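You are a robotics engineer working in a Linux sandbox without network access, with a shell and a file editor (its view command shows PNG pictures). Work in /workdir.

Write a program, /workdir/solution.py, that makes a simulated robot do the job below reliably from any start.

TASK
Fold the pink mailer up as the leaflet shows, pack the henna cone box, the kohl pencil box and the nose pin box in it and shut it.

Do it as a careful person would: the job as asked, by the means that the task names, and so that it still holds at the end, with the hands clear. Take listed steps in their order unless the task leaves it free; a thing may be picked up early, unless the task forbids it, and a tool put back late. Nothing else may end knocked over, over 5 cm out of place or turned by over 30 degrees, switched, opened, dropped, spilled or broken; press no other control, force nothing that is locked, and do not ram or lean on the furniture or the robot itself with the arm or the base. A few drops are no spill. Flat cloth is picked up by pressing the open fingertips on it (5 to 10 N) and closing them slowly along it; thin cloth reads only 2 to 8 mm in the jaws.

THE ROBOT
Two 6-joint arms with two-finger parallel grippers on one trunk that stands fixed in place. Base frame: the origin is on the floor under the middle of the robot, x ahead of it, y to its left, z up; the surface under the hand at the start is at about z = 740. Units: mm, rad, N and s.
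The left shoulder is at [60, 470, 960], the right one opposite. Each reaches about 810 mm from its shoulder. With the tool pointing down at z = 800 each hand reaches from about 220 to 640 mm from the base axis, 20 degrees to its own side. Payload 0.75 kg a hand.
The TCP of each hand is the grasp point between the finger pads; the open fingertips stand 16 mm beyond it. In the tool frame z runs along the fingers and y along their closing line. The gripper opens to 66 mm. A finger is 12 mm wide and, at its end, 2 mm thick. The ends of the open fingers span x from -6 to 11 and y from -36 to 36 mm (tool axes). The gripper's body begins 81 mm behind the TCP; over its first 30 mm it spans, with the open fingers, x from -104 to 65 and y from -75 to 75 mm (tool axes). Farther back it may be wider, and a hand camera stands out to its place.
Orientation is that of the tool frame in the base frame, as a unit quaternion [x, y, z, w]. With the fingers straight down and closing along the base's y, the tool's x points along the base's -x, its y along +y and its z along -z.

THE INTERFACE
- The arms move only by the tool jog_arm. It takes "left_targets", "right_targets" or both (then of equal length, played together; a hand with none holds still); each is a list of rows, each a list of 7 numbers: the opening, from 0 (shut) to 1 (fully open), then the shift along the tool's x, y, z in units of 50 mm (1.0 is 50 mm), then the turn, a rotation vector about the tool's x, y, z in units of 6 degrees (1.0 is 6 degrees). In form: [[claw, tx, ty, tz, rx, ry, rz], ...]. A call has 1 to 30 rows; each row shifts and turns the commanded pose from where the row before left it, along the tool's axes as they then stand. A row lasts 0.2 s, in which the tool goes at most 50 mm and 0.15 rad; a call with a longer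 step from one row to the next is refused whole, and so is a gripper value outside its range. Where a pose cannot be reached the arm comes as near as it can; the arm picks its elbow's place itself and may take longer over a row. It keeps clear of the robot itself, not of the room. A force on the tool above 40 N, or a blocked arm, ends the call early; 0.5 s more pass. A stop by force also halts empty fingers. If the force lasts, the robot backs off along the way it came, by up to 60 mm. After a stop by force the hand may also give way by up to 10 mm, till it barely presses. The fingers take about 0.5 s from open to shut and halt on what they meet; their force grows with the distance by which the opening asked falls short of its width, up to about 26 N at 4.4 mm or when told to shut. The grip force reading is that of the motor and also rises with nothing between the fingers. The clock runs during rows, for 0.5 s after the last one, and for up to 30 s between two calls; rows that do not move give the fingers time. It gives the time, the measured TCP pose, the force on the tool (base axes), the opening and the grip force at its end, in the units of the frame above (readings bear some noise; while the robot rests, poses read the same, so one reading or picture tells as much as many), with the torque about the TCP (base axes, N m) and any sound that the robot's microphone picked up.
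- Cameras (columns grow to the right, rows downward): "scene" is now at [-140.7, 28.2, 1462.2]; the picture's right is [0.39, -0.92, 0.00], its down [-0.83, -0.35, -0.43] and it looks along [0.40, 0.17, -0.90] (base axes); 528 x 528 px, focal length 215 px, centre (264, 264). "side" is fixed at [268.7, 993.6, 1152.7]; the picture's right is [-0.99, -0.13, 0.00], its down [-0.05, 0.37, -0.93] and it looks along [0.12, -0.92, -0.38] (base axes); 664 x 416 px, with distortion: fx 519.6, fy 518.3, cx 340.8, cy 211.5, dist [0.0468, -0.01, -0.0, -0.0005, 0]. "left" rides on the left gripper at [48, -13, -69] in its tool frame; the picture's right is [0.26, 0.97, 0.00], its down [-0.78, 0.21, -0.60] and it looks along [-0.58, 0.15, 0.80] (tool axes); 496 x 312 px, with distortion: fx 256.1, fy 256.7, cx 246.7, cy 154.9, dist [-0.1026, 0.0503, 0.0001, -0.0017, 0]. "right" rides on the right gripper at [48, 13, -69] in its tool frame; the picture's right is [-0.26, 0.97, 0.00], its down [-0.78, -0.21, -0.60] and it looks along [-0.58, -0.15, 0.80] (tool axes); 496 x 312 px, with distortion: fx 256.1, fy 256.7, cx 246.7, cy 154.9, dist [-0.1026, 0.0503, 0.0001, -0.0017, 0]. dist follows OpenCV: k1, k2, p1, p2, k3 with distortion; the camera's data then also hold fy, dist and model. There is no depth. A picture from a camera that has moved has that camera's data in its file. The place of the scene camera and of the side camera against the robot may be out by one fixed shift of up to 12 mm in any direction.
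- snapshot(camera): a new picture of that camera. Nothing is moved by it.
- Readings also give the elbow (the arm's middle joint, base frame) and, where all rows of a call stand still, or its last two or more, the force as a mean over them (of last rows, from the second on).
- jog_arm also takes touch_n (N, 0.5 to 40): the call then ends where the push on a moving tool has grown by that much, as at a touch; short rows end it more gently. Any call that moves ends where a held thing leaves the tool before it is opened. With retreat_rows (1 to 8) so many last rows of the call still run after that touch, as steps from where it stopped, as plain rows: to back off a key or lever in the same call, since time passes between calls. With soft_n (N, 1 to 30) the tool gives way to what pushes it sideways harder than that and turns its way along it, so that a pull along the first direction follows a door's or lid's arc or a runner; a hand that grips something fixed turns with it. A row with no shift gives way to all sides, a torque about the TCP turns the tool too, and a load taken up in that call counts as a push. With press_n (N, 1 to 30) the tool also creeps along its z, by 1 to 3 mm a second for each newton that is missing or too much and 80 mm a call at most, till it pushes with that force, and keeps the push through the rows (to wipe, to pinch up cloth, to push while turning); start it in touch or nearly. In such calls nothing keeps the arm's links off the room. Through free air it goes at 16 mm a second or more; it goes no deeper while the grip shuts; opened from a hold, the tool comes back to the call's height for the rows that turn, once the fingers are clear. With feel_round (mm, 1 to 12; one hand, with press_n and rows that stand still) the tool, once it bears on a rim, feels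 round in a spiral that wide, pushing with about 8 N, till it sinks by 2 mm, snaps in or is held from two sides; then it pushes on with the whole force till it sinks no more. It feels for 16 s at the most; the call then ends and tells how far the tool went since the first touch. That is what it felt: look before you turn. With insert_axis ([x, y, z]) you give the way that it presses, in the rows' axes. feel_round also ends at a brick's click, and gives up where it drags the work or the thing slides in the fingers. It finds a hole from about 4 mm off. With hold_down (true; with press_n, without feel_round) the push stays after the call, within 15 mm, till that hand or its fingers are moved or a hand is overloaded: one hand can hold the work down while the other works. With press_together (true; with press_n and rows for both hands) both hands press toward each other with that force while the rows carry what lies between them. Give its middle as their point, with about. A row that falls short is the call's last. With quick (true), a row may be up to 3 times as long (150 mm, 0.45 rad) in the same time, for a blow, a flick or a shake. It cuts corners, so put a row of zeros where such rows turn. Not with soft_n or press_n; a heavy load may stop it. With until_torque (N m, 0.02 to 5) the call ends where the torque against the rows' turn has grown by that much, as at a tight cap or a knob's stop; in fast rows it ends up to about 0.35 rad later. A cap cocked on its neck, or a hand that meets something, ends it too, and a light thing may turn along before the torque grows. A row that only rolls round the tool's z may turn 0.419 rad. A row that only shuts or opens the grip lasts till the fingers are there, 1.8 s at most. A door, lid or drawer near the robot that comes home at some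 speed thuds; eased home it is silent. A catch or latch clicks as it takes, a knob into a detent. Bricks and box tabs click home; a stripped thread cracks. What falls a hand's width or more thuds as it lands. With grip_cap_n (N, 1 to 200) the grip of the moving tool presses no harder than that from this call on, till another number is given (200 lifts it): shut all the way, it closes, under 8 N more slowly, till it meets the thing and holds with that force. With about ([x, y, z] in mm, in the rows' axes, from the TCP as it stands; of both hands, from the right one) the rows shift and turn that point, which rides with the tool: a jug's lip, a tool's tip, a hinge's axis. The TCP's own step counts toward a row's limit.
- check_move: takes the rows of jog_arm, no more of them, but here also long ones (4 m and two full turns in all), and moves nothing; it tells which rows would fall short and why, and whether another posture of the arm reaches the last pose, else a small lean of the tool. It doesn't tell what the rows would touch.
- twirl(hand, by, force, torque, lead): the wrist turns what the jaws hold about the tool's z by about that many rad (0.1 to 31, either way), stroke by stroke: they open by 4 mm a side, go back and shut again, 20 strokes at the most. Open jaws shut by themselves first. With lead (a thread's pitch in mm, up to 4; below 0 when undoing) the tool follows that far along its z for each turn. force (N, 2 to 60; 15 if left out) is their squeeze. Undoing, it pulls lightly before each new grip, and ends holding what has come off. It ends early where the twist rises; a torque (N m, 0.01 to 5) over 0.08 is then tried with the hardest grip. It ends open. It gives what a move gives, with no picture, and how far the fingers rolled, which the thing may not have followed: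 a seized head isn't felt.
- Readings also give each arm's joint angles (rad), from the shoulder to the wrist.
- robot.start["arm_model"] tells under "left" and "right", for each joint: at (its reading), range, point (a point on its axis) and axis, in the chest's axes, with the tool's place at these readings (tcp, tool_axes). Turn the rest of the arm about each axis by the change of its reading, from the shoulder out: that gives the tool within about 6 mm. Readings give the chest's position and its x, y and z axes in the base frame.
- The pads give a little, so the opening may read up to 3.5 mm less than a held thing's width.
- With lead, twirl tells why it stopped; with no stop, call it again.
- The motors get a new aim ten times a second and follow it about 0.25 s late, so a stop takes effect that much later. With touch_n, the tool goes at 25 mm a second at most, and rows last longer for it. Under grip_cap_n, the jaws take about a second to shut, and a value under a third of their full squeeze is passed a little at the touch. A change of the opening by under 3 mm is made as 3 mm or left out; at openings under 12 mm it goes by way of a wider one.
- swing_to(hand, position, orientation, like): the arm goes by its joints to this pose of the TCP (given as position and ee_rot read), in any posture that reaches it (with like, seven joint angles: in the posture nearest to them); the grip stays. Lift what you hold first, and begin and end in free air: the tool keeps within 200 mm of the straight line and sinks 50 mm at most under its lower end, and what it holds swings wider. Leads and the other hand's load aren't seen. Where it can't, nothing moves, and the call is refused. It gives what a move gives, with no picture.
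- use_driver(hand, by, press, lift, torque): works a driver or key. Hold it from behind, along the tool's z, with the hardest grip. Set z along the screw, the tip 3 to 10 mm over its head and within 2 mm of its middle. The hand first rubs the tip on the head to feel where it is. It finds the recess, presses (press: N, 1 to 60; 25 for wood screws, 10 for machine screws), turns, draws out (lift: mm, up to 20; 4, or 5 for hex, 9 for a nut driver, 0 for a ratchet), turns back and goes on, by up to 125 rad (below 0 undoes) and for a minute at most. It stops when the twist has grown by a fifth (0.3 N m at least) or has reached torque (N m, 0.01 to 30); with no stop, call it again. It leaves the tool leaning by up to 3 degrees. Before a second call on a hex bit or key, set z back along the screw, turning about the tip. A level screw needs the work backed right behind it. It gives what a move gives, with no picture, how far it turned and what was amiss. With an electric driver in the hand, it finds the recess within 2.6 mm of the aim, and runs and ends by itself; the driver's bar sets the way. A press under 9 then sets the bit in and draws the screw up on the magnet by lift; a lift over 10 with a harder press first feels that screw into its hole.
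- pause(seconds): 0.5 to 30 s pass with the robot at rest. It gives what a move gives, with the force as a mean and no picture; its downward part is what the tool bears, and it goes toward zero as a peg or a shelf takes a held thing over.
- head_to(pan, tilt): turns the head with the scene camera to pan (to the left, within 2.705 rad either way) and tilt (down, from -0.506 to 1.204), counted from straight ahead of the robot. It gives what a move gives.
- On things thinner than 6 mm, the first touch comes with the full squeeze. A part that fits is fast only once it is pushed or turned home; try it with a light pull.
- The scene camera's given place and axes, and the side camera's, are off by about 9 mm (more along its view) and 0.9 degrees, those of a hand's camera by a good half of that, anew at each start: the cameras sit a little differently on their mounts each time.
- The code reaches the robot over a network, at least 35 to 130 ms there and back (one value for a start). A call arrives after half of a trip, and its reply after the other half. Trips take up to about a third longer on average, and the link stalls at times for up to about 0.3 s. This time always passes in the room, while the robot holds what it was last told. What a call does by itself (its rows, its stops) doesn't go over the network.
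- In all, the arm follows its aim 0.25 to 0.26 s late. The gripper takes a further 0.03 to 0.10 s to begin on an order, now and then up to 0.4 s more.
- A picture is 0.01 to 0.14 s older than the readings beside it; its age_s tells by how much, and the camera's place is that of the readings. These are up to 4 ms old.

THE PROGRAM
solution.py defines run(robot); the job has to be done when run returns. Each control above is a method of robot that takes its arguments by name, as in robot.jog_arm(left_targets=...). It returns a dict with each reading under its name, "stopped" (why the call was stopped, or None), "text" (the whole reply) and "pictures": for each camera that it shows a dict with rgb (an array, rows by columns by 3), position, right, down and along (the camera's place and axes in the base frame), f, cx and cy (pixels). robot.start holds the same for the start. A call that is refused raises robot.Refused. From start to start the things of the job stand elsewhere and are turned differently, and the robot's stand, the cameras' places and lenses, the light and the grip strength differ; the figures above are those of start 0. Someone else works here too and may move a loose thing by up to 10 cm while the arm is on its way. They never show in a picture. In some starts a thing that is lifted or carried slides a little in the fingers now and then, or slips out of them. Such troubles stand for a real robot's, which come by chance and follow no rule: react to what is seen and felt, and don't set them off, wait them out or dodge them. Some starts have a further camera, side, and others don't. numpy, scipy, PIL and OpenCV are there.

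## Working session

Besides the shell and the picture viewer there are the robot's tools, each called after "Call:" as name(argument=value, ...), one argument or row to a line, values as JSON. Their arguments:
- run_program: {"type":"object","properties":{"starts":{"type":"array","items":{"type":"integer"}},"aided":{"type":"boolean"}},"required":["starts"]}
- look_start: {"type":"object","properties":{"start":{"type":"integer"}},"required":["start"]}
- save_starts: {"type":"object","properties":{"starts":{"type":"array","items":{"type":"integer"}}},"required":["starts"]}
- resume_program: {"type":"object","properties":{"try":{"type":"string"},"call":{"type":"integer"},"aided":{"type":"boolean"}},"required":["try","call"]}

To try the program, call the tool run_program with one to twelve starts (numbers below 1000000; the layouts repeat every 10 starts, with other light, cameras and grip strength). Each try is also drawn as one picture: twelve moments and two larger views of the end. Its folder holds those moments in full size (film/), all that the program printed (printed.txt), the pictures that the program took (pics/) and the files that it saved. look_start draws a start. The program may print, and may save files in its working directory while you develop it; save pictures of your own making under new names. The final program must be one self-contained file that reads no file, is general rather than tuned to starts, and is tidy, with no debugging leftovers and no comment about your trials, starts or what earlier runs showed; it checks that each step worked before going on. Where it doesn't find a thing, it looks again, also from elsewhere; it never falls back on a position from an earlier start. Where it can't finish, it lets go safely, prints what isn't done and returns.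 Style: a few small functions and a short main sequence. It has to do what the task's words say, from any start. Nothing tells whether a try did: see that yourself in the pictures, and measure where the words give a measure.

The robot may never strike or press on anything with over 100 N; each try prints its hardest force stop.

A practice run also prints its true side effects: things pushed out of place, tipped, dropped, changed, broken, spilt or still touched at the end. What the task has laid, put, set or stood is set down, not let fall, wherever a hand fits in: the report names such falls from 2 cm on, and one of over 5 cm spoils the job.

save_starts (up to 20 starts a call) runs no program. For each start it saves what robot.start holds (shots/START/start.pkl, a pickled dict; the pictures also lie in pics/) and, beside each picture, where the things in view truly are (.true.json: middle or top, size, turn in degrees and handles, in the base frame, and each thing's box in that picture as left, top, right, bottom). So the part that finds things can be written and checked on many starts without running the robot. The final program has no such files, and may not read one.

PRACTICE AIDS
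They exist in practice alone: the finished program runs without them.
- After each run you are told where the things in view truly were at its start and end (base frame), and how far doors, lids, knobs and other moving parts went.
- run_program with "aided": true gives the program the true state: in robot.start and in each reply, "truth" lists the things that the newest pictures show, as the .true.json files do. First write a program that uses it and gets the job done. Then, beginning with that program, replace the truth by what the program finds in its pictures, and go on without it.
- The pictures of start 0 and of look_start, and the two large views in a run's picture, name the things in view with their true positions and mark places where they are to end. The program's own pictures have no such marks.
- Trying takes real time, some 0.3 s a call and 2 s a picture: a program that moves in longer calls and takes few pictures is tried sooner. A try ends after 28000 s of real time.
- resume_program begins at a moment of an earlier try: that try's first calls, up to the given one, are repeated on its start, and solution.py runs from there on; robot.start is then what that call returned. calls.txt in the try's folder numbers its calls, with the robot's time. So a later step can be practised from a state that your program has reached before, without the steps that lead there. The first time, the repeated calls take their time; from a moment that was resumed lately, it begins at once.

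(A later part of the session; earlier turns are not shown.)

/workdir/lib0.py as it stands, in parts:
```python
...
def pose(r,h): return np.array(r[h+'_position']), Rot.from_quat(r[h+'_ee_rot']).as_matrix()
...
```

Call:
run_program(
  starts=[16,3],
)

```text
start 16: the program ran to its end; ended at 62 s after 72 calls; force stops 0; side effects: none; picture: runs/004_start16/film.png
truly, at the start (base frame, mm): pink mailer middle [330.0, 42.0, 741.0], turned -94.0 degrees; henna cone box middle [614.0, 385.0, 749.0], turned -178.0 degrees; pink mailer inside top [334.0, 42.0, 743.0], turned -94.0 degrees; kohl pencil box middle [559.0, -178.0, 748.0], turned -93.0 degrees; nose pin box middle [668.0, -114.0, 749.0], turned 90.0 degrees; pink mailer left outer wall middle [339.0, 172.0, 741.0], turned to -0.0 degrees (shut 90.0, open 0.0); pink mailer left wall top middle [341.0, 207.0, 741.0], turned to 0.0 degrees (shut 90.0, open 0.0); pink mailer left front ear middle [252.0, 168.0, 741.0], turned to -0.0 degrees (shut 90.0, open 0.0); pink mailer left inner wall middle [343.0, 241.0, 741.0], turned to 0.0 degrees (shut 90.0, open 0.0); pink mailer left back ear middle [424.0, 157.0, 741.0], turned to 0.0 degrees (shut 90.0, open 0.0); pink mailer front wall middle [243.0, 48.0, 741.0], turned to -0.0 degrees (shut 90.0, open 0.0); pink mailer right outer wall middle [322.0, -87.0, 741.0], turned to -0.0 degrees (shut 90.0, open 0.0); pink mailer right front ear middle [236.0, -72.0, 741.0], turned to -0.0 degrees (shut 90.0, open 0.0); pink mailer right wall top middle [320.0, -122.0, 741.0], turned to 0.0 degrees (shut 90.0, open 0.0); pink mailer right inner wall middle [317.0, -156.0, 741.0], turned to 0.0 degrees (shut 90.0, open 0.0); pink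 mailer back wall middle [418.0, 37.0, 741.0], turned to -0.0 degrees (shut 90.0, open 0.0)
truly, at the end (base frame, mm): pink mailer middle [330.0, 42.0, 741.0], turned -94.0 degrees; henna cone box middle [614.0, 385.0, 749.0], turned -178.0 degrees; pink mailer inside top [334.0, 42.0, 743.0], turned -94.0 degrees; kohl pencil box middle [559.0, -178.0, 748.0], turned -93.0 degrees; nose pin box middle [668.0, -114.0, 749.0], turned 90.0 degrees; pink mailer left lid wing middle [512.0, 141.0, 741.0], turned to 0.0 degrees (shut 90.0, open 0.0); pink mailer left back ear middle [424.0, 157.0, 741.0], turned to 0.0 degrees (shut 90.0, open 0.0); pink mailer right lid wing middle [498.0, -79.0, 741.0], turned to 0.0 degrees (shut 90.0, open 0.0); scrap tray middle [423.0, -320.0, 751.0], turned -90.0 degrees; pierced copper dome middle [543.0, -350.0, 769.0], turned 90.0 degrees; pink mailer right back ear middle [409.0, -83.0, 741.0], turned to 0.0 degrees (shut 90.0, open 0.0); pink mailer left wall top middle [341.0, 207.0, 741.0], turned to 0.0 degrees (shut 90.0, open 0.0); pink mailer left inner wall middle [343.0, 241.0, 741.0], turned to 0.0 degrees (shut 90.0, open 0.0); pink mailer left outer wall middle [339.0, 172.0, 741.0], turned to -0.0 degrees (shut 90.0, open 0.0); pink mailer lid middle [504.0, 31.0, 741.0], turned to -0.0 degrees (shut 90.0, open 0.0); pink mailer right inner wall middle [317.0, -156.0, 741.0], turned to 0.0 degrees (shut 90.0, open 0.0)
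truly, parts that move: pink mailer left outer wall turns from 90 (shut) to 0 (open) degrees: -0 at the start, -0 to -0 on the way, -0 at the end; pink mailer left wall top turns from 90 (shut) to 0 (open) degrees: 0 at the start, 0 to 0 on the way, 0 at the end; pink mailer left front ear turns from 90 (shut) to 0 (open) degrees: -0 at the start, -0 to -0 on the way, -0 at the end; pink mailer left inner wall turns from 90 (shut) to 0 (open) degrees: 0 at the start, 0 to 0 on the way, 0 at the end; pink mailer left back ear turns from 90 (shut) to 0 (open) degrees: 0 at the start, 0 to 0 on the way, 0 at the end; pink mailer front wall turns from 90 (shut) to 0 (open) degrees: -0 at the start, -0 to -0 on the way, -0 at the end; pink mailer right outer wall turns from 90 (shut) to 0 (open) degrees: -0 at the start, -0 to -0 on the way, -0 at the end; pink mailer right front ear turns from 90 (shut) to 0 (open) degrees: -0 at the start, -0 to -0 on the way, -0 at the end

start 3: the program ran to its end; ended at 61 s after 72 calls; force stops 0; side effects: none; picture: runs/004_start3/film.png
truly, at the start (base frame, mm): pink mailer middle [340.0, -124.0, 741.0], turned -73.0 degrees; henna cone box middle [592.0, 347.0, 749.0], turned 103.0 degrees; pink mailer inside top [344.0, -123.0, 743.0], turned -73.0 degrees; kohl pencil box middle [602.0, -350.0, 748.0], turned -88.0 degrees; nose pin box middle [503.0, -296.0, 749.0], turned 0.0 degrees; pink mailer right wall top middle [389.0, -281.0, 741.0], turned to 0.0 degrees (shut 90.0, open 0.0); pink mailer right outer wall middle [379.0, -248.0, 741.0], turned to -0.0 degrees (shut 90.0, open 0.0); pink mailer right inner wall middle [400.0, -314.0, 741.0], turned to 0.0 degrees (shut 90.0, open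 0.0); pink mailer right back ear middle [459.0, -212.0, 741.0], turned to 0.0 degrees (shut 90.0, open 0.0); pink mailer left wall top middle [290.0, 33.0, 741.0], turned to 0.0 degrees (shut 90.0, open 0.0); pink mailer left inner wall middle [280.0, 66.0, 741.0], turned to 0.0 degrees (shut 90.0, open 0.0); pink mailer left outer wall middle [301.0, 0.0, 741.0], turned to -0.0 degrees (shut 90.0, open 0.0); pink mailer right front ear middle [293.0, -264.0, 741.0], turned to -0.0 degrees (shut 90.0, open 0.0); pink mailer left front ear middle [221.0, -36.0, 741.0], turned to -0.0 degrees (shut 90.0, open 0.0); pink mailer left back ear middle [386.0, 16.0, 741.0], turned to 0.0 degrees (shut 90.0, open 0.0); pink mailer right lid wing middle [540.0, -177.0, 741.0], turned to 0.0 degrees (shut 90.0, open 0.0)
truly, at the end (base frame, mm): pink mailer middle [340.0, -124.0, 741.0], turned -73.0 degrees; henna cone box middle [592.0, 347.0, 749.0], turned 103.0 degrees; pink mailer inside top [344.0, -123.0, 743.0], turned -73.0 degrees; kohl pencil box middle [602.0, -350.0, 748.0], turned -88.0 degrees; nose pin box middle [503.0, -296.0, 749.0], turned 0.0 degrees; pink mailer right back ear middle [459.0, -212.0, 741.0], turned to 0.0 degrees (shut 90.0, open 0.0); pink mailer right lid wing middle [540.0, -177.0, 741.0], turned to 0.0 degrees (shut 90.0, open 0.0); pink mailer right outer wall middle [379.0, -248.0, 741.0], turned to -0.0 degrees (shut 90.0, open 0.0); pink mailer back wall middle [424.0, -98.0, 741.0], turned to -0.0 degrees (shut 90.0, open 0.0); pink mailer lid middle [506.0, -72.0, 741.0], turned to -0.0 degrees (shut 90.0, open 0.0); pink mailer right wall top middle [389.0, -281.0, 741.0], turned to 0.0 degrees (shut 90.0, open 0.0); pink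 mailer right inner wall middle [400.0, -314.0, 741.0], turned to 0.0 degrees (shut 90.0, open 0.0); pink mailer left lid wing middle [473.0, 34.0, 741.0], turned to 0.0 degrees (shut 90.0, open 0.0); pink mailer tuck flap middle [585.0, -47.0, 741.0], turned to -0.0 degrees (shut 90.0, open 0.0); pink mailer right front ear middle [293.0, -264.0, 741.0], turned to -0.0 degrees (shut 90.0, open 0.0); pink mailer left back ear middle [386.0, 16.0, 741.0], turned to 0.0 degrees (shut 90.0, open 0.0)
truly, parts that move: pink mailer right wall top turns from 90 (shut) to 0 (open) degrees: 0 at the start, 0 to 0 on the way, 0 at the end; pink mailer right outer wall turns from 90 (shut) to 0 (open) degrees: -0 at the start, -0 to -0 on the way, -0 at the end; pink mailer right inner wall turns from 90 (shut) to 0 (open) degrees: 0 at the start, 0 to 0 on the way, 0 at the end; pink mailer right back ear turns from 90 (shut) to 0 (open) degrees: 0 at the start, 0 to 0 on the way, 0 at the end; pink mailer left wall top turns from 90 (shut) to 0 (open) degrees: 0 at the start, 0 to 0 on the way, 0 at the end; pink mailer left inner wall turns from 90 (shut) to 0 (open) degrees: 0 at the start, 0 to 0 on the way, 0 at the end; pink mailer left outer wall turns from 90 (shut) to 0 (open) degrees: -0 at the start, -0 to -0 on the way, -0 at the end; pink mailer right front ear turns from 90 (shut) to 0 (open) degrees: -0 at the start, -0 to -0 on the way, -0 at the end
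```

```bash
cd /workdir; python3 - <<'E'
from lib0 import *
import glob
np.set_printoptions(precision=0)
A=[pickle.load(open(f,'rb')) for f in sorted(glob.glob('runs/*/log.pkl'))[-2:]]
for i in range(23):
    print(i,*[(L[i+23*k][h][0]-L[i+23*k][h][1])*1000 for L,k,h in((A[0],0,'left'),(A[0],1,'left'),(A[0],2,'left'),(A[0],0,'right'),(A[1],0,'left'))],np.array(A[0][i]['left'][2]))
E
```

```text
0 [ -2. -23.   1.  -4.   3.  -1.] [-12. -21.   9.  -3.   1. -14.] [ -3. -37.  17. -15. -11.   1.] [ -3. -23.  10.  -6.  -9.  -3.] [  1. -19.  10. -13.  -9.   8.] [ 3. -4. -1.]
1 [  4.  -3. -10.   2.   5.  10.] [ 1. -1. -8. -4.  0.  4.] [  7. -17.  -0.  -9.  -5.  12.] [ 4. -3. -5. -2. -2.  7.] [ 5.  2. -9. -4.  4. 10.] [-2.  2. -2.]
2 [ 3. 14. -6.  4.  1.  2.] [ 0. 16. -5.  5.  2. -5.] [ 2.  3. -2. -5. -2.  4.] [  3.  15. -11.   1.   4.   1.] [ 6. 14. -6. -5.  1. 13.] [-4.  3.  1.]
3 [ 3. 11. -5.  4.  2.  4.] [ -2.  13.  -3.  10.   4. -16.] [ 2.  9. -7. -7.  2.  7.] [  4.  17. -14.   2.   8.   7.] [ 4. 15. -7. -0.  4.  5.] [-3.  4.  0.]
4 [ 4. 13. -7. -0. -0.  3.] [-1. 15. -8. -6.  5.  1.] [ 3.  9. -5. -9. -2.  7.] [ 3. 13. -8. -0.  2.  7.] [ 5. 14. -3. -0. -3.  5.] [-3.  4.  1.]
5 [ 0. 14. -8.  6.  5.  3.] [ 0. 14. -7. -3.  4.  2.] [ 2. 10. -3. -6. -2.  3.] [  1.  16. -10.   4.   5.   1.] [  3.  17. -13.  -2.   7.   3.] [-2.  4.  1.]
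6 [ 3. 12. -7.  4.  4.  6.] [-4. 17. -7. -2.  6. -2.] [ 2.  6. -4. -8.  1.  4.] [ 1. 12. -6.  1.  1.  0.] [ 2. 13. -7.  2.  6.  6.] [-3.  4.  1.]
7 [ 3. 13. -7.  2.  4.  3.] [ 5. 13. -5.  6. -4. -1.] [ 5.  5.  2. -5. -7. 11.] [-0. 15. -9.  5.  4. -4.] [ 2. 13. -7.  2.  2.  3.] [-4.  4. -0.]
8 [  4.  14. -10.   1.   7.   3.] [  1.  16.  -4.  11.   3. -10.] [ 5.  8. -6. -9. -2. 12.] [ 3. 13. -6.  1. -0.  6.] [ 3. 11. -1. -2. -4.  5.] [-3.  4.  1.]
9 [ 3. 12. -7.  6.  6.  4.] [ 2. 15. -5. 10.  4. -2.] [ 2.  9. -5. -3. -1.  4.] [  4.  15. -11.  -0.   4.   2.] [ 2. 13. -9.  4.  8.  0.] [-2.  4. -0.]
10 [ 4. 12. -5.  6. -0.  5.] [  2.  16.  -4.  13.   5. -12.] [ 1. 14. -8.  3.  2. -2.] [  5.  14. -10.  -1.   5.   6.] [  5.  16. -12.   1.   7.   5.] [-2.  4.  1.]
11 [-6.  1.  7.  3. -7. -5.] [ -4.   6.   8.   6.  -4. -18.] [ -0.   2.   4.  -9. -10.   0.] [-2.  2. -0. -5. -7. -4.] [-0.  6.  0. -7. -3. -2.] [-1.  0.  1.]
12 [-2. -9. 10. -3. -5. -5.] [-2. -4. 11.  0. -8. -4.] [-2. -8.  8. -7. -8. -6.] [-1. -8.  7. -7. -5.  0.] [-1. -4. 10. -7. -8.  0.] [ 3. -2.  0.]
13 [ -3. -19.  10.  -1.  -2.  -6.] [ -3. -14.   9.  -3.  -8.  -5.] [ -3. -18.  10.  -6. -13.  -1.] [ -2. -16.   8.  -3.  -4.  -3.] [ -1. -14.  10.  -8.  -8.   1.] [ 3. -4. -1.]
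14 [ -3. -28.  13.  -2.  -5.  -2.] [ -3. -24.  12.   1.  -8. -10.] [ -2. -26.  15.  -9. -12.  -7.] [ -2. -26.  13.  -7.  -9.  -4.] [ -2. -22.   7.  -6.  -4.   3.] [ 3. -4. -2.]
15 [ -3. -29.  12.  -0.  -5.   0.] [ -2. -27.  15.   8.  -9. -13.] [ -4. -36.  18. -10. -15.  -7.] [ -3. -27.   9.  -3.  -5.  -2.] [ -2. -22.   9.  -9.  -7.   0.] [ 3. -4. -1.]
16 [ -4. -28.  10.   1.  -4.  -7.] [ -2. -23.   7.  -7.  -8.   2.] [ -5. -38.  19.  -5. -17. -12.] [ -5. -27.   8.  -3.  -6.  -5.] [ -1. -23.  14. -10. -10.   6.] [ 3. -4. -1.]
17 [ -5. -28.  10.  -1.  -2.  -3.] [ -1. -24.  12.   0. -13. -10.] [ -5. -35.  11. -15. -13.   1.] [ -1. -26.  10. -11.  -6.   4.] [ -1. -23.   8.  -9.  -2.  -1.] [ 4. -5. -2.]
18 [ -5. -30.  10.  -1.  -2.  -5.] [ -2. -21.  12.  12.  -6. -14.] [ -3. -34.  10.  -6.  -9.  -1.] [ -3. -28.  12. -11.  -8.   2.] [ -1. -23.   8. -11.  -4.   1.] [ 4. -5. -2.]
19 [ -4. -30.  10.  -3.  -4.  -3.] [ -2. -23.  14.  12.  -8. -19.] [ -5. -34.  12.  -7. -11.  -3.] [ -5. -25.  10.  -5.  -6.   0.] [ -3. -23.   8.  -6.  -4.   2.] [ 3. -3. -2.]
20 [ -1. -32.  12.  -5.  -6.  -2.] [ -4. -21.   9.   6.  -5.  -6.] [ -4. -36.  14.  -9. -13.  -3.] [ -5. -27.  12.  -5.  -8.  -2.] [ -3. -25.  10.  -8.  -6.   2.] [ 3. -3. -2.]
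21 [ -3. -32.  14.  -2.  -8.   0.] [ -4. -23.  10.   4.  -7.  -8.] [ -2. -37.  14. -11. -15.   0.] [ -3. -29.  14.  -7. -10.  -4.] [ -3. -22.   4.  -9.   2.   2.] [ 4. -4. -2.]
22 [ -3. -26.   6.  -4.  -0.   0.] [ -1. -24.  12.   2.  -9.  -6.] [ -4. -33.   7. -13.  -7.   7.] [ -2. -27.  14.  -9. -12.   0.] [ -2. -20.   6. -11.  -0.   1.] [ 4. -5. -2.]
```

```bash
cd /workdir
cat > core.py <<'E'
import itertools

import cv2
import numpy as np
from scipy.ndimage import map_coordinates
from scipy.optimize import least_squares
from scipy.spatial.transform import Rotation

TABLE = 740.0
CARD = 3.0
JAW = 66.0
TIP = np.array([3.7, 0.0, 16.0])        # middle of the fingertips in the tool frame
SIDE = {'left': 1, 'right': -1}


class Failed(Exception):
    """A step could not be done."""


# ---------------------------------------------------------------- geometry

def unit(a):
    return np.asarray(a, float) / np.linalg.norm(a)


def spin(vector):
    return cv2.Rodrigues(np.asarray(vector, float))[0]


def turn(axis, degrees):
    return spin(unit(axis) * np.radians(degrees))


def rotvec(R):
    return Rotation.from_matrix(R).as_rotvec()


def frame(R=np.eye(3), p=(0, 0, 0)):
    T = np.eye(4)
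    T[:3, :3], T[:3, 3] = R, p
    return T


def flat(x, y, yaw, z=TABLE):
    return frame(turn((0, 0, 1), yaw), (x, y, z))


def carry(T, points):
    return np.asarray(points, float) @ T[:3, :3].T + T[:3, 3]


def nudge(T, x):
    """T shifted by x[:3] and turned by x[3:] (mm at an arm of 200 mm)."""
    return frame(spin(x[3:6] / 200) @ T[:3, :3], T[:3, 3] + x[:3])


def squared(columns):
    U, _, V = np.linalg.svd(np.array(columns, float).T)
    return U @ V


def between(A, B, t):
    R = spin(rotvec(B[:3, :3] @ A[:3, :3].T) * t) @ A[:3, :3]
    return frame(R, A[:3, 3] * (1 - t) + B[:3, 3] * t)


def apart(A, B):
    return np.linalg.norm(A[:3, 3] - B[:3, 3]), np.linalg.norm(rotvec(A[:3, :3] @ B[:3, :3].T))


# ---------------------------------------------------------------- arms

class Arm:
    """One arm: its kinematics, its measured faults and the state of its command."""
    JOINTS = [0, 1, 3, 4, 5, 6]
    FRICTION = np.array([2.8, 19.5, 8.0, 1.5, 3.5, 2.5]) / 1000

    def __init__(self, name, start):
        model, chest = start['arm_model'][name], np.array([0, 0, 960.0])
        self.name, self.side = name, SIDE[name]
        self.zero = np.array(model['at'])[self.JOINTS]
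        self.range = np.array(model['range'])[self.JOINTS]
        self.pivots = np.array(model['point'])[self.JOINTS] + chest
        self.axes = np.array([unit(a) for a in np.array(model['axis'])[self.JOINTS]])
        self.rest = frame(squared(model['tool_axes']), model['tcp'] + chest)
        self.offset = np.zeros(6)           # true joint angles less their readings
        self.mount = None                   # the camera in the tool frame
        self.command = self.zero.copy()     # joint angles last commanded
        self.goal = self.zero.copy()        # joint readings last aimed at
        self.sense = np.zeros(6)            # way in which each joint last moved
        self.sag = np.array([0, -0.007, 0.002, 0, 0, 0])
        self.opening = JAW
        self.read(start)

    def read(self, reply):
        self.q = np.array(reply[self.name + '_joint angles'])[self.JOINTS]
        self.gap = reply[self.name + '_finger_gap']
        self.force = np.array(reply[self.name + '_wrist_force'])

    def forward(self, q):
        """Tool frame and Jacobian at these joint angles."""
        R, t, axes, pivots = np.eye(3), np.zeros(3), [], []
        for axis, pivot, angle in zip(self.axes, self.pivots, q - self.zero):
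            axes.append(R @ axis)
            pivots.append(R @ pivot + t)
            R = R @ spin(axis * angle)
            t = pivots[-1] - R @ pivot
        T = frame(R, t) @ self.rest
        return T, np.vstack([np.cross(axes, T[:3, 3] - pivots).T, 200 * np.transpose(axes)])

    def tool(self, q):
        return self.forward(q + self.offset)[0]

    def tip(self, q=None):
        """True frame of the fingertips."""
        return self.tool(self.q if q is None else q) @ frame(p=TIP)

    def solve(self, tip, q):
        """Joint readings near q that bring the fingertips to this frame, or None."""
        want, q = tip @ frame(p=-TIP), q + self.offset
        for _ in range(60):
            T, J = self.forward(q)
            miss = np.r_[want[:3, 3] - T[:3, 3], 200 * rotvec(want[:3, :3] @ T[:3, :3].T)]
            if np.linalg.norm(miss) < 0.02:
                q = q - self.offset
                low = self.range[:, 0] + [0.05, 0.05, 0.25, 0.05, 0.05, 0.05]
                return q if np.all((q > low) & (q < self.range[:, 1] - 0.05)) else None
            step = np.linalg.solve(J.T @ J + 9 * np.eye(6), J.T @ miss)
            q = q + step * min(1, 0.3 / np.abs(step).max())
        return None

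    def plan(self, way, pace):
        """Joint readings, one set a row, along a list of fingertip frames."""
        here, q, steps = self.tip(self.goal), self.goal, []
        for there in way:
            length, angle = apart(here, there)
            count = int(np.ceil(max(length / pace, angle / min(0.1, pace / 150), 1e-6)))
            for t in np.arange(1, count + 1) / count:
                q = self.solve(between(here, there, t), q)
                if q is None:
                    raise Failed(f'the {self.name} hand cannot reach {there[:3, 3].round()}')
                steps.append(q)
            here = there
        return steps

    def rows(self, q):
        """Rows that bring the joints to q, with their friction and sag allowed for."""
        moved = np.abs(q - self.goal) > 3e-4
        self.sense = np.where(moved, np.sign(q - self.goal), self.sense)
        self.goal = np.where(moved, q, self.goal)
        before = self.forward(self.command)[0]
        self.command = self.goal + self.sag + self.sense * self.FRICTION
        after = self.forward(self.command)[0]
        length, angle = apart(before, after)
        count = int(max(length / 48, angle / 0.14)) + 1
        rows = []
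        for k in range(count):
            step = np.linalg.inv(between(before, after, k / count)) @ between(before, after, (k + 1) / count)
            rows.append([self.opening / JAW, *step[:3, 3] / 50, *rotvec(step[:3, :3]) / np.radians(6)])
        return np.array(rows).tolist()

    def learn(self):
        """In free air, take what the joints lack of their goal as sag."""
        self.sag = self.sag + (self.goal - self.q) * np.array([0.7, 0.9, 0.7, 0.5, 0.5, 0.5])

    def lose_command(self):
        """After a stop, the command lies where the arm has got to."""
        self.command, self.goal, self.sense = self.q.copy(), self.q.copy(), np.zeros(6)


class Rig:
    """The robot with its two arms."""

    def __init__(self, robot):
        self.robot = robot
        self.left, self.right = self.arms = [Arm(name, robot.start) for name in SIDE]
        self.heard = ''

    def play(self, rows, **options):
        count = max(len(r) for r in rows.values())
        for arm in rows:
            rows[arm] = rows[arm] + [[arm.opening / JAW] + [0] * 6] * (count - len(rows[arm]))
        for k in range(0, count, 30):
            reply = self.robot.jog_arm(**{arm.name + '_targets': r[k:k + 30] for arm, r in rows.items()}, **options)
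            for arm in self.arms:
                arm.read(reply)
            self.reply = reply
            short = [arm for arm in rows if f'{arm.name} hand out of reach' in reply['text']]
            if reply['stopped'] or short:
                for arm in rows:
                    arm.lose_command()
                raise Failed(f"a move was cut short: {reply['stopped'] or [l for l in reply['text'].splitlines() if 'reach' in l]}")

    def move(self, ways, pace=30, free=True, exact=False):
        """Take each arm through its fingertip frames, by pace mm a row."""
        plans = {arm: arm.plan(way, pace) for arm, way in ways.items()}
        self.play({arm: [row for q in plan for row in arm.rows(q)] for arm, plan in plans.items()})
        for _ in range(4 if exact else 1):
            if free:
                for arm in ways:
                    arm.learn()
            off = [arm for arm in ways if apart(arm.tip(), ways[arm][-1])[0] > 0.8]
            if not exact or not off:
                break
            self.play({arm: arm.rows(arm.goal) for arm in ways})

    def grip(self, openings, rows=4, **options):
        for arm, opening in openings.items():
            arm.opening = opening
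        self.play({arm: [[arm.opening / JAW] + [0] * 6] * rows for arm in openings}, **options)

    def look(self, camera):
        return Picture(self.robot.snapshot(camera=camera)['pictures'][camera])


def hand(p, point=(0, 0, -1), camera=(-1, 0, 0)):
    """Fingertip frame at p, pointing that way, with the camera towards that side."""
    z = unit(point)
    y = unit(np.cross(z, camera))
    return frame(np.array([np.cross(y, z), y, z]).T, p)


# ---------------------------------------------------------------- pictures

class Picture:
    def __init__(self, data):
        self.data = data
        self.rgb = data['rgb'].astype(np.float32)
        self.place = frame(squared([data['right'], data['down'], data['along']]), data['position'])
        self.light = self.rgb.mean(2)
        self.pink = self.rgb @ np.float32([1, -1.6, 0.6]) / (self.rgb.sum(2) + 30)

    def pixels(self, camera, points):
        """Where points show in the picture, for a camera in that frame; NaN out of view."""
        seen = (np.asarray(points, float) - camera[:3, 3]) @ camera[:3, :3]
        xy = seen[..., :2] / np.maximum(seen[..., 2:], 1e-3)
        xy[np.linalg.norm(xy, axis=-1) > 2.2] = np.nan
        x, y, d = xy[..., 0], xy[..., 1], self.data
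        k1, k2, p1, p2, k3 = d.get('dist', np.zeros(5))
        r2 = x * x + y * y
        s = 1 + r2 * (k1 + r2 * (k2 + r2 * k3))
        return np.stack([d['f'] * (x * s + 2 * p1 * x * y + p2 * (r2 + 2 * x * x)) + d['cx'],
                         d.get('fy', d['f']) * (y * s + p1 * (r2 + 2 * y * y) + 2 * p2 * x * y) + d['cy']], -1)

    def normals(self, camera, points, along, outward):
        """Pixels of edge points, and the picture's directions across the edges, outwards."""
        at = self.pixels(camera, points)
        tangent = self.pixels(camera, points + 0.5 * along) - at
        normal = tangent[:, ::-1] * [1, -1] / (np.linalg.norm(tangent, axis=1, keepdims=True) + 1e-9)
        return at, normal * np.sign(((self.pixels(camera, points + outward) - at) * normal).sum(1))[:, None]


def sample(image, pixels):
    at = np.nan_to_num(pixels, nan=-9) - 0.5
    return map_coordinates(image, [at[..., 1], at[..., 0]], order=1, cval=np.nan)


def steps_across(image, at, normal, reach, width, valid=None):
    """Place and size of the largest fall of the image along each normal."""
    t = np.arange(-reach - width, reach + width + 0.01, 0.5)
    line, k = at[:, None] + t[:, None] * normal[:, None], int(4 * width)
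    values = sample(image, line)
    if valid is not None:
        values[~(sample(valid, line) > 0.5)] = np.nan
    fall = np.nan_to_num(values[:, :-k] - values[:, k:])
    best, size = fall.argmax(1), fall.max(1)
    weight = np.clip(fall - 0.6 * size[:, None], 0, None) * (np.abs(np.arange(fall.shape[1]) - best[:, None]) <= k)
    shift = (weight * t[k // 2:-k // 2]).sum(1) / (weight.sum(1) + 1e-9)
    return at + shift[:, None] * normal, np.where((best > 0) & (best < fall.shape[1] - 1), size, 0)


def finger_edges(gap):
    """Points, directions and outward sides of the fingers' outline, in the tool frame."""
    edges = []
    for s in (1, -1):
        for d in np.linspace(3, 38, 12):
            far, near = np.array([-0.358, s * 0.098, -1]), np.array([0.208, s * 0.416, -1])
            edges.append([(-0.88, s * gap / 2, 16) + d * far, far, (-3, 0, 0)])
            edges.append([(8.71, s * (gap / 2 + 2.71), 16) + d * near, near, (0, 3 * s, 0)])
        edges += [[(x, s * gap / 2, 16), (1, 0, 0), (0, 0, 3)] for x in np.linspace(1, 6.7, 6)]
    return np.array(edges, float).transpose(1, 0, 2)


def find_mount(pictures, nominal, gap):
    """The camera's frame on the hand, from the outline of the open fingers."""
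    picture, edges = pictures[0], finger_edges(gap)
    dark = -np.max([p.light for p in pictures], axis=0)
    soft = cv2.GaussianBlur(np.clip(dark, -110, -60), (0, 0), 2)
    shifts = np.array(list(itertools.product(np.arange(-15, 15.1, 1.5), repeat=3)))
    at, normal = picture.pixels(nominal, edges[0] - shifts[:, None]), picture.normals(nominal, *edges)[1]
    score = np.nansum(sample(soft, at - 4 * normal) - sample(soft, at + 4 * normal), axis=1)
    x = np.r_[shifts[score.argmax()], 0, 0, 0]
    for reach in (8, 4, 2, 2):
        at, normal = picture.normals(nudge(nominal, x), *edges)
        found, size = steps_across(dark, at, normal, reach, 1.5)
        x = least_squares(lambda x: np.r_[
            ((picture.pixels(nudge(nominal, x), edges[0]) - found) * normal).sum(1)[size > 30] / 0.3,
            x[:3] / 5, x[3:] / 1.2], x, loss='soft_l1').x
    return nudge(nominal, x)


# ---------------------------------------------------------------- the flat blank

HALF_OUTLINE = np.array([
    (285, 0), (285, 67.6), (278.9, 75.3), (269.7, 81.9), (229, 82.3), (229, 87.5), (222, 88), (203.7, 140.6),
    (170.6, 140.8), (164.6, 138.6), (143.3, 123.3), (128.2, 106.9), (123.1, 91.7), (117.7, 94.8), (116, 122.5),
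    (101.9, 147.7), (60, 147.7), (58.1, 146), (58.1, 161), (54.1, 163), (51, 230), (40, 230), (38, 232.5),
    (21, 232.5), (19, 230), (-19, 230), (-21, 232.5), (-38, 232.5), (-40, 230), (-51, 230), (-54.1, 163),
    (-58.1, 161), (-58.1, 146), (-60, 147.7), (-101.9, 147.7), (-116, 122.5), (-117.7, 94.8), (-119.6, 94),
    (-119.6, 10), (-110, 5)])
OUTLINE = np.r_[HALF_OUTLINE, HALF_OUTLINE[:0:-1] * [1, -1]]


def outline_edges(polygon, spacing=5):
    edges = []
    for a, b in zip(polygon, np.roll(polygon, -1, 0)):
        count, d = int(np.linalg.norm(b - a) / spacing), unit(b - a)
        if count > 1 and min(abs(a[1]), abs(b[1])) < 232:
            edges += [[(*(a + (b - a) * k / count), CARD), (*d, 0), (d[1], -d[0], 0)] for k in range(1, count)]
    return np.array(edges).transpose(1, 0, 2)


def plan_view(picture, camera, image, z, step=4):
    """The image as seen from above on the level z, and the place of each of its cells."""
    x, y = np.meshgrid(np.arange(100, 800, step), np.arange(-620, 680, step), indexing='ij')
    places = np.stack([x, y, np.full(x.shape, z)], -1).astype(float)
    return sample(image, picture.pixels(camera, places)), places


def spot_blank(picture):
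    """Rough frame of the flat blank in a picture of the scene camera."""
    red, green, blue = picture.rgb.transpose(2, 0, 1)
    pink = (picture.pink > 0.045) & (blue > 0.5 * red) & (green > 0.45 * red) & (picture.light > 80)
    evidence = np.where(pink, 1, np.where(picture.light > 110, -1, 0)).astype(np.float32)
    view, places = plan_view(picture, picture.place, evidence, TABLE + CARD)
    view, best = np.nan_to_num(view), (0, None)
    for yaw in range(-180, 180, 3):
        shape = np.zeros((161, 161), np.float32)
        corners = OUTLINE @ turn((0, 0, 1), yaw)[:2, :2].T / 4 + 80
        cv2.fillPoly(shape, [np.round(corners[:, ::-1]).astype(np.int32)], 1)
        score = cv2.filter2D(view, -1, shape, borderType=cv2.BORDER_CONSTANT) / shape.sum()
        if score.max() > best[0]:
            best = score.max(), flat(*places.reshape(-1, 3)[score.argmax(), :2], yaw)
    return best[1] if best[0] > 0.45 else None


def blank_edges(picture, camera, reach):
    """Points of the blank's outline, their pixels and normals, for a camera in the blank's frame."""
    points, along, outward = outline_edges(OUTLINE)
    points[((camera[:3, 3] - points) * outward).sum(1) > 0, 2] = CARD / 2
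    at, normal = picture.normals(camera, points, along, outward)
    lit = cv2.blur(picture.rgb.max(2), (5, 5)) > 0.4 * np.percentile(picture.rgb.max(2), 80)
    found, size = steps_across(picture.pink, at, normal, reach, 2, lit.astype(np.float32))
    good = size > 0.04
    return points[good], found[good], normal[good]


def misses(picture, camera, points, found, normal):
    return np.nan_to_num(((picture.pixels(camera, points) - found) * normal).sum(1))


def fit_view(picture, camera):
    """Edges of the blank in a hand's picture, starting from a rough camera frame."""
    best = None
    for first in (36, 24, 14):
        fitted = camera
        for reach in (first, 14, 8, 5, 3):
            edges = blank_edges(picture, fitted, reach)
            x = least_squares(lambda x: np.r_[misses(picture, nudge(fitted, x), *edges), 0.05 * x],
                              np.zeros(6), loss='cauchy', f_scale=reach / 5, max_nfev=15).x
            fitted = nudge(fitted, x)
        close = np.abs(misses(picture, fitted, *edges)) < 0.7
        if best is None or close.sum() > len(best[0]):
            best = [e[close] for e in edges]
    return best


def calibrate(views, blank):
    """Fit the blank's frame and the joint offsets of both arms to (arm, joints, picture) views."""
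    edges = [fit_view(picture, np.linalg.inv(blank) @ arm.tool(q) @ arm.mount) for arm, q, picture in views]
    arms = list(dict.fromkeys(view[0] for view in views))

    def placed(x):
        return nudge(blank, np.r_[x[:2], 0, 0, 0, x[2]])

    def residuals(x):
        own, out = dict(zip(arms, x[3:].reshape(-1, 12))), [x[:3] / 20]
        for (arm, q, picture), seen in zip(views, edges):
            tool = arm.forward(q + own[arm][:6] / 200)[0]
            camera = np.linalg.inv(placed(x)) @ tool @ nudge(arm.mount, own[arm][6:])
            out.append(misses(picture, camera, *seen) / 3)
        return np.concatenate(out + [own[arm] / [3, 3, 3, 8, 8, 8, 0.4, 0.4, 0.4, 1, 1, 1] for arm in arms])

    fit = least_squares(residuals, np.zeros(3 + 12 * len(arms)), loss='soft_l1', f_scale=0.5, max_nfev=30)
    for arm, own in zip(arms, fit.x[3:].reshape(-1, 12)):
        arm.offset, arm.mount = own[:6] / 200, nudge(arm.mount, own[6:])
    print('calib', [len(e[0]) for e in edges], np.median(np.abs(fit.fun)) * 3, fit.x.round(1))
    return placed(fit.x)
E
cat > t1.py <<'E'
from core import *
import pickle,json,time
for s in range(20):
    S=pickle.load(open(f'shots/{s}/start.pkl','rb'))
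    T={t['name']:t for c in ['scene','side','left','right'] for t in json.load(open(f'shots/{s}/pics/000_{c}.true.json'))['things']}['pink mailer']
    t=time.time();B=spot_blank(Picture(S['pictures']['scene']))
    print(s,None if B is None else ((B[:2,3]-T['centre'][:2]).round(),round(np.degrees(np.arctan2(B[1,0],B[0,0]))-T['yaw']-90)),round(time.time()-t,2),end=' | ')
E
python3 t1.py
```

```text
0 (array([ 2., 24.]), -1) 0.47 | 1 (array([-6., -4.]), 0) 0.46 | 2 None 0.46 | 3 (array([-4.,  0.]), 1) 0.45 | 4 None 0.44 | 5 (array([3., 2.]), 0) 0.44 | 6 (array([-2., -2.]), 1) 0.44 | 7 (array([-15.,  -2.]), 1) 0.44 | 8 (array([ 6., -9.]), -1) 0.44 | 9 (array([-1., 11.]), -1) 0.45 | 10 (array([-2., -4.]), -1) 0.44 | 11 (array([14., 20.]), 0) 0.44 | 12 (array([-13.,   5.]), 1) 0.44 | 13 (array([24.,  4.]), 1) 0.44 | 14 (array([-6., -6.]), 0) 0.43 | 15 (array([ 7., 10.]), 0) 0.44 | 16 (array([10., -6.]), 1) 0.44 | 17 (array([-7., 10.]), 1) 0.44 | 18 (array([6., 7.]), -1) 0.43 | 19 (array([-9., -1.]), -1) 0.43 | 
```

```bash
cd /workdir; cat > t2.py <<'E'
from core import *
import pickle,json,time
for s in range(20):
    S=pickle.load(open(f'shots/{s}/start.pkl','rb'))
    TT={t['name']:t for c in ['scene','side','left','right'] for t in json.load(open(f'shots/{s}/pics/000_{c}.true.json'))['things']};T=TT['pink mailer']
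    B=flat(*T['centre'][:2],T['yaw']+90);P=Picture(S['pictures']['scene'])
    g=lambda uv:P.pixels(P.place,carry(B,[(u,v,3) for u,v in uv]))
    a=g([(u,v) for u in range(-40,200,10) for v in range(-60,60,10)]);b=g([(u,v) for u in range(80,200,10) for v in (180,200,220,-180,-200)])
    f=lambda a:(np.array([np.nanmedian(sample(P.rgb[...,k],a)) for k in range(3)]).astype(int).tolist(),(np.nanpercentile(sample(P.pink,a),[25,50,75])*1000).astype(int).tolist())
    c=[np.array([sample(P.rgb[...,k],P.pixels(P.place,[TT[n]['centre']]))[0] for k in range(3)]).astype(int).tolist() for n in('henna cone box','kohl pencil box','nose pin box') if n in TT]
    print(s,f(a),f(b))
E
python3 t2.py
```

```text
0 ([204, 159, 157], [75, 79, 81]) ([204, 198, 174], [-14, -13, -12])
1 ([235, 183, 171], [68, 71, 76]) ([235, 226, 196], [-13, -12, -11])
2 ([254, 223, 212], [29, 33, 40]) ([253, 252, 222], [-22, -19, -10])
3 ([226, 175, 171], [78, 81, 83]) ([194, 175, 147], [-3, 0, 2])
4 ([228, 201, 199], [37, 39, 42]) ([218, 223, 200], [-30, -28, -26])
5 ([236, 192, 182], [58, 60, 65]) ([228, 216, 182], [-14, -13, -12])
6 ([237, 185, 175], [70, 72, 74]) ([210, 198, 168], [-13, -11, -9])
7 ([239, 193, 186], [60, 64, 69]) ([220, 214, 192], [-11, -9, -8])
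8 ([215, 177, 172], [58, 60, 62]) ([202, 197, 173], [-19, -17, -14])
9 ([225, 178, 170], [64, 70, 75]) ([213, 208, 182], [-17, -16, -14])
10 ([203, 151, 141], [82, 85, 87]) ([199, 186, 157], [-13, -11, -10])
11 ([225, 177, 169], [65, 70, 75]) ([231, 227, 197], [-21, -20, -18])
12 ([247, 197, 193], [69, 71, 73]) ([243, 236, 206], [-19, -16, -14])
13 ([237, 193, 186], [59, 62, 66]) ([211, 201, 173], [-16, -14, -12])
14 ([199, 153, 149], [78, 82, 89]) ([188, 182, 157], [-15, -14, -12])
15 ([213, 163, 157], [78, 81, 85]) ([203, 192, 161], [-12, -11, -9])
16 ([242, 199, 199], [62, 64, 67]) ([231, 223, 202], [-7, -6, -5])
17 ([223, 171, 161], [77, 78, 80]) ([195, 183, 157], [-11, -9, -7])
18 ([231, 179, 165], [71, 72, 73]) ([208, 194, 153], [-18, -17, -14])
19 ([220, 175, 177], [73, 76, 79]) ([203, 195, 170], [-11, -10, -9])
```

```bash
cd /workdir; python3 - <<'E'
s=open('core.py').read()
a=s.index("    red, green, blue = picture.rgb.transpose(2, 0, 1)\n    pink = (picture.pink > 0.045)")
b=s.index("    view, places = plan_view(picture, picture.place, evidence")
s=s[:a]+'''    red, green, blue = picture.rgb.transpose(2, 0, 1)
    bare = np.nanmedian(plan_view(picture, picture.place, np.where(picture.light > 120, picture.pink, np.nan), TABLE)[0])
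    pink = (picture.pink > bare + 0.03) & (blue > 0.5 * red) & (green > 0.45 * red) & (picture.light > 80)
    evidence = np.where(pink, 1, np.where(picture.light > 110, -1, 0)).astype(np.float32)
'''+s[b:]
s+='''

def park(rig, arm):
    return hand((330, arm.side * 330, 980), camera=(-1, 0, 0))


def reachable(arm, tip):
    """The frame, drawn in towards the shoulder as far as is needed."""
    inward = unit([60 - tip[0, 3], 470 * arm.side - tip[1, 3], 0])
    for shift in range(0, 300, 15):
        moved = frame(tip[:3, :3], tip[:3, 3] + shift * inward)
        if arm.solve(moved, arm.goal) is not None:
            return moved
    raise Failed('no view of the mailer is within reach')


def survey(rig):
    """Find the flat blank, and calibrate both arms and their cameras on it."""
    rig.move({arm: [park(rig, arm)] for arm in rig.arms})
    rig.robot.head_to(pan=0.0, tilt=1.0)
    blank = spot_blank(rig.look('scene'))
    if blank is None:
        raise Failed('the mailer is not to be seen')
    views = []
    for arm in rig.arms:
        s, own = arm.side, []
        for p, point, camera in (((70, 90 * s, 210), (-0.3, -0.2 * s, -1), (-1, 0, 0)),
                                 ((-20, 170 * s, 130), (0, -1.0 * s, -1), (-1, 0, 0)),
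                                 ((30, 130 * s, 110), (0.4, -0.8 * s, -1), (0, 0, 1)),
                                 ((20, 120 * s, 110), (0, 0, -1), (-0.3, s, 0)),
                                 ((0, 100 * s, 140), (0.4, 0, -1), (-1, 0, 0))):
            tip = hand(carry(blank, p), point, camera)
            rig.move({arm: [reachable(arm, tip)]})
            picture = rig.look(arm.name)
            own.append((arm, arm.q, picture))
        mounts = [np.linalg.inv(arm.tool(q)) @ picture.place for _, q, picture in own]
        nominal = frame(squared(np.mean(mounts, 0)[:3, :3].T), np.mean(mounts, 0)[:3, 3])
        arm.mount = find_mount([view[2] for view in own], nominal, JAW)
        views += own
        rig.move({arm: [park(rig, arm)]})
    return calibrate(views, blank)
'''
open('core.py','w').write(s)
E
python3 t1.py
cat > dev.py <<'E'
from core import *
import pickle
np.set_printoptions(precision=1,suppress=True,linewidth=200)
SHORT={'left':'L','right':'R','front':'F','back':'B','ear':'e','wall':'','outer':'o','inner':'i','top':'t','lid':'lid','wing':'w','tuck':'','flap':'flap'}
N=[0]
def state(rig,tag='',cams=('side',),show=True):
    T={};N[0]+=1
    for c in cams:
        r=rig.robot.snapshot(camera=c)
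        for t in r.get('truth',[]): T[t['name']]=t
        cv2.imwrite(f's{N[0]:03d}_{tag}_{c}.jpg',r['pictures'][c]['rgb'][:,:,::-1])
    A={''.join(SHORT[w] for w in n.split()[2:]):round(t['now']) for n,t in T.items() if 'now' in t and n.startswith('pink')}
    m=T.get('pink mailer',{})
    if show: print(N[0],tag,m.get('centre'),m.get('yaw'),m.get('tilt'),{k:v for k,v in sorted(A.items()) if v},'zero:',','.join(k for k,v in sorted(A.items()) if not v))
    return A,T
def where(rig,B,arm): return carry(np.linalg.inv(B),arm.tip()[:3,3])
def save(rig,**k):
    pickle.dump(({a.name:{n:v for n,v in a.__dict__.items()} for a in rig.arms},k),open('state.pkl','wb'))
def load(robot,path):
    rig=Rig.__new__(Rig);rig.robot=robot;rig.heard='';A,k=pickle.load(open(path,'rb'));rig.arms=[]
    for n in SIDE:
        a=Arm.__new__(Arm);a.__dict__.update(A[n]);rig.arms.append(a)
    rig.left,rig.right=rig.arms
    return rig,k
E
cat > solution.py <<'E'
import sys; sys.path.insert(0,'/workdir')
from dev import *
def run(robot):
    rig=Rig(robot);L,R=rig.arms
    B=survey(rig); print(B[:3,3],np.degrees(np.arctan2(B[1,0],B[0,0])))
    save(rig,B=B)
E
```

```text
0 (array([ 2., 24.]), -1) 0.59 | 1 (array([-2., -4.]), 0) 0.55 | 2 (array([23.,  9.]), 1) 0.56 | 3 (array([0., 0.]), 1) 0.55 | 4 (array([-6., 14.]), 0) 0.56 | 5 (array([7., 2.]), 0) 0.53 | 6 (array([-2., -2.]), 1) 0.53 | 7 (array([-11.,  -2.]), 1) 0.55 | 8 (array([14., -5.]), -1) 0.55 | 9 (array([-1., 11.]), -1) 0.56 | 10 (array([ 2., -4.]), -1) 0.54 | 11 (array([18., 20.]), 0) 0.55 | 12 (array([-9.,  5.]), 1) 0.55 | 13 (array([28.,  4.]), 1) 0.57 | 14 (array([-6., -6.]), 0) 0.52 | 15 (array([ 7., 10.]), 0) 0.54 | 16 (array([10., -6.]), 1) 0.53 | 17 (array([-3., 10.]), 1) 0.55 | 18 (array([10.,  7.]), -1) 0.55 | 19 (array([-9.,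 -1.]), -1) 0.54 | 
```

Call:
run_program(
  starts=[16],
  aided=true,
)

```text
start 16: the program crashed; ended at 13 s after 9 calls; force stops 0; side effects: none; picture: runs/005_start16/film.png
truly, at the start (base frame, mm): pink mailer middle [330.0, 42.0, 741.0], turned -94.0 degrees; henna cone box middle [614.0, 385.0, 749.0], turned -178.0 degrees; pink mailer inside top [334.0, 42.0, 743.0], turned -94.0 degrees; kohl pencil box middle [559.0, -178.0, 748.0], turned -93.0 degrees; nose pin box middle [668.0, -114.0, 749.0], turned 90.0 degrees; pink mailer left outer wall middle [339.0, 172.0, 741.0], turned to -0.0 degrees (shut 90.0, open 0.0); pink mailer left wall top middle [341.0, 207.0, 741.0], turned to 0.0 degrees (shut 90.0, open 0.0); pink mailer left front ear middle [252.0, 168.0, 741.0], turned to -0.0 degrees (shut 90.0, open 0.0); pink mailer left inner wall middle [343.0, 241.0, 741.0], turned to 0.0 degrees (shut 90.0, open 0.0); pink mailer left back ear middle [424.0, 157.0, 741.0], turned to 0.0 degrees (shut 90.0, open 0.0); pink mailer front wall middle [243.0, 48.0, 741.0], turned to -0.0 degrees (shut 90.0, open 0.0); pink mailer right outer wall middle [322.0, -87.0, 741.0], turned to -0.0 degrees (shut 90.0, open 0.0); pink mailer right front ear middle [236.0, -72.0, 741.0], turned to -0.0 degrees (shut 90.0, open 0.0); pink mailer right wall top middle [320.0, -122.0, 741.0], turned to 0.0 degrees (shut 90.0, open 0.0); pink mailer right inner wall middle [317.0, -156.0, 741.0], turned to 0.0 degrees (shut 90.0, open 0.0); pink mailer back wall middle [418.0, 37.0, 741.0], turned to -0.0 degrees (shut 90.0, open 0.0)
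truly, at the end (base frame, mm): pink mailer middle [330.0, 42.0, 741.0], turned -94.0 degrees; henna cone box middle [614.0, 385.0, 749.0], turned -178.0 degrees; pink mailer inside top [334.0, 42.0, 743.0], turned -94.0 degrees; kohl pencil box middle [559.0, -178.0, 748.0], turned -93.0 degrees; nose pin box middle [668.0, -114.0, 749.0], turned 90.0 degrees; pink mailer left outer wall middle [339.0, 172.0, 741.0], turned to -0.0 degrees (shut 90.0, open 0.0); pink mailer left wall top middle [341.0, 207.0, 741.0], turned to 0.0 degrees (shut 90.0, open 0.0); pink mailer left back ear middle [424.0, 157.0, 741.0], turned to 0.0 degrees (shut 90.0, open 0.0); pink mailer left inner wall middle [343.0, 241.0, 741.0], turned to 0.0 degrees (shut 90.0, open 0.0); pink mailer left front ear middle [252.0, 168.0, 741.0], turned to -0.0 degrees (shut 90.0, open 0.0); pink mailer left lid wing middle [512.0, 141.0, 741.0], turned to 0.0 degrees (shut 90.0, open 0.0); pink mailer back wall middle [418.0, 37.0, 741.0], turned to -0.0 degrees (shut 90.0, open 0.0); pink mailer front wall middle [243.0, 48.0, 741.0], turned to -0.0 degrees (shut 90.0, open 0.0); pink mailer lid middle [504.0, 31.0, 741.0], turned to -0.0 degrees (shut 90.0, open 0.0); scrap tray middle [423.0, -320.0, 751.0], turned -90.0 degrees; pink mailer tuck flap middle [587.0, 26.0, 741.0], turned to -0.0 degrees (shut 90.0, open 0.0)
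truly, parts that move: pink mailer left outer wall turns from 90 (shut) to 0 (open) degrees: -0 at the start, -0 to -0 on the way, -0 at the end; pink mailer left wall top turns from 90 (shut) to 0 (open) degrees: 0 at the start, 0 to 0 on the way, 0 at the end; pink mailer left front ear turns from 90 (shut) to 0 (open) degrees: -0 at the start, -0 to -0 on the way, -0 at the end; pink mailer left inner wall turns from 90 (shut) to 0 (open) degrees: 0 at the start, 0 to 0 on the way, 0 at the end; pink mailer left back ear turns from 90 (shut) to 0 (open) degrees: 0 at the start, 0 to 0 on the way, 0 at the end; pink mailer front wall turns from 90 (shut) to 0 (open) degrees: -0 at the start, -0 to -0 on the way, -0 at the end; pink mailer right outer wall turns from 90 (shut) to 0 (open) degrees: -0 at the start, -0 to -0 on the way, -0 at the end; pink mailer right front ear turns from 90 (shut) to 0 (open) degrees: -0 at the start, -0 to -0 on the way, -0 at the end
Traceback (most recent call last):
  File "solution.py", line 5, in run
    B=survey(rig); print(B[:3,3],np.degrees(np.arctan2(B[1,0],B[0,0])))
  File "/workdir/core.py", line 432, in survey
    rig.move({arm: [reachable(arm, tip)]})
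                    ~~~~~~~~~^^^^^^^^^^
  File "/workdir/core.py", line 413, in reachable
    raise Failed('no view of the mailer is within reach')
core.Failed: no view of the mailer is within reach
```

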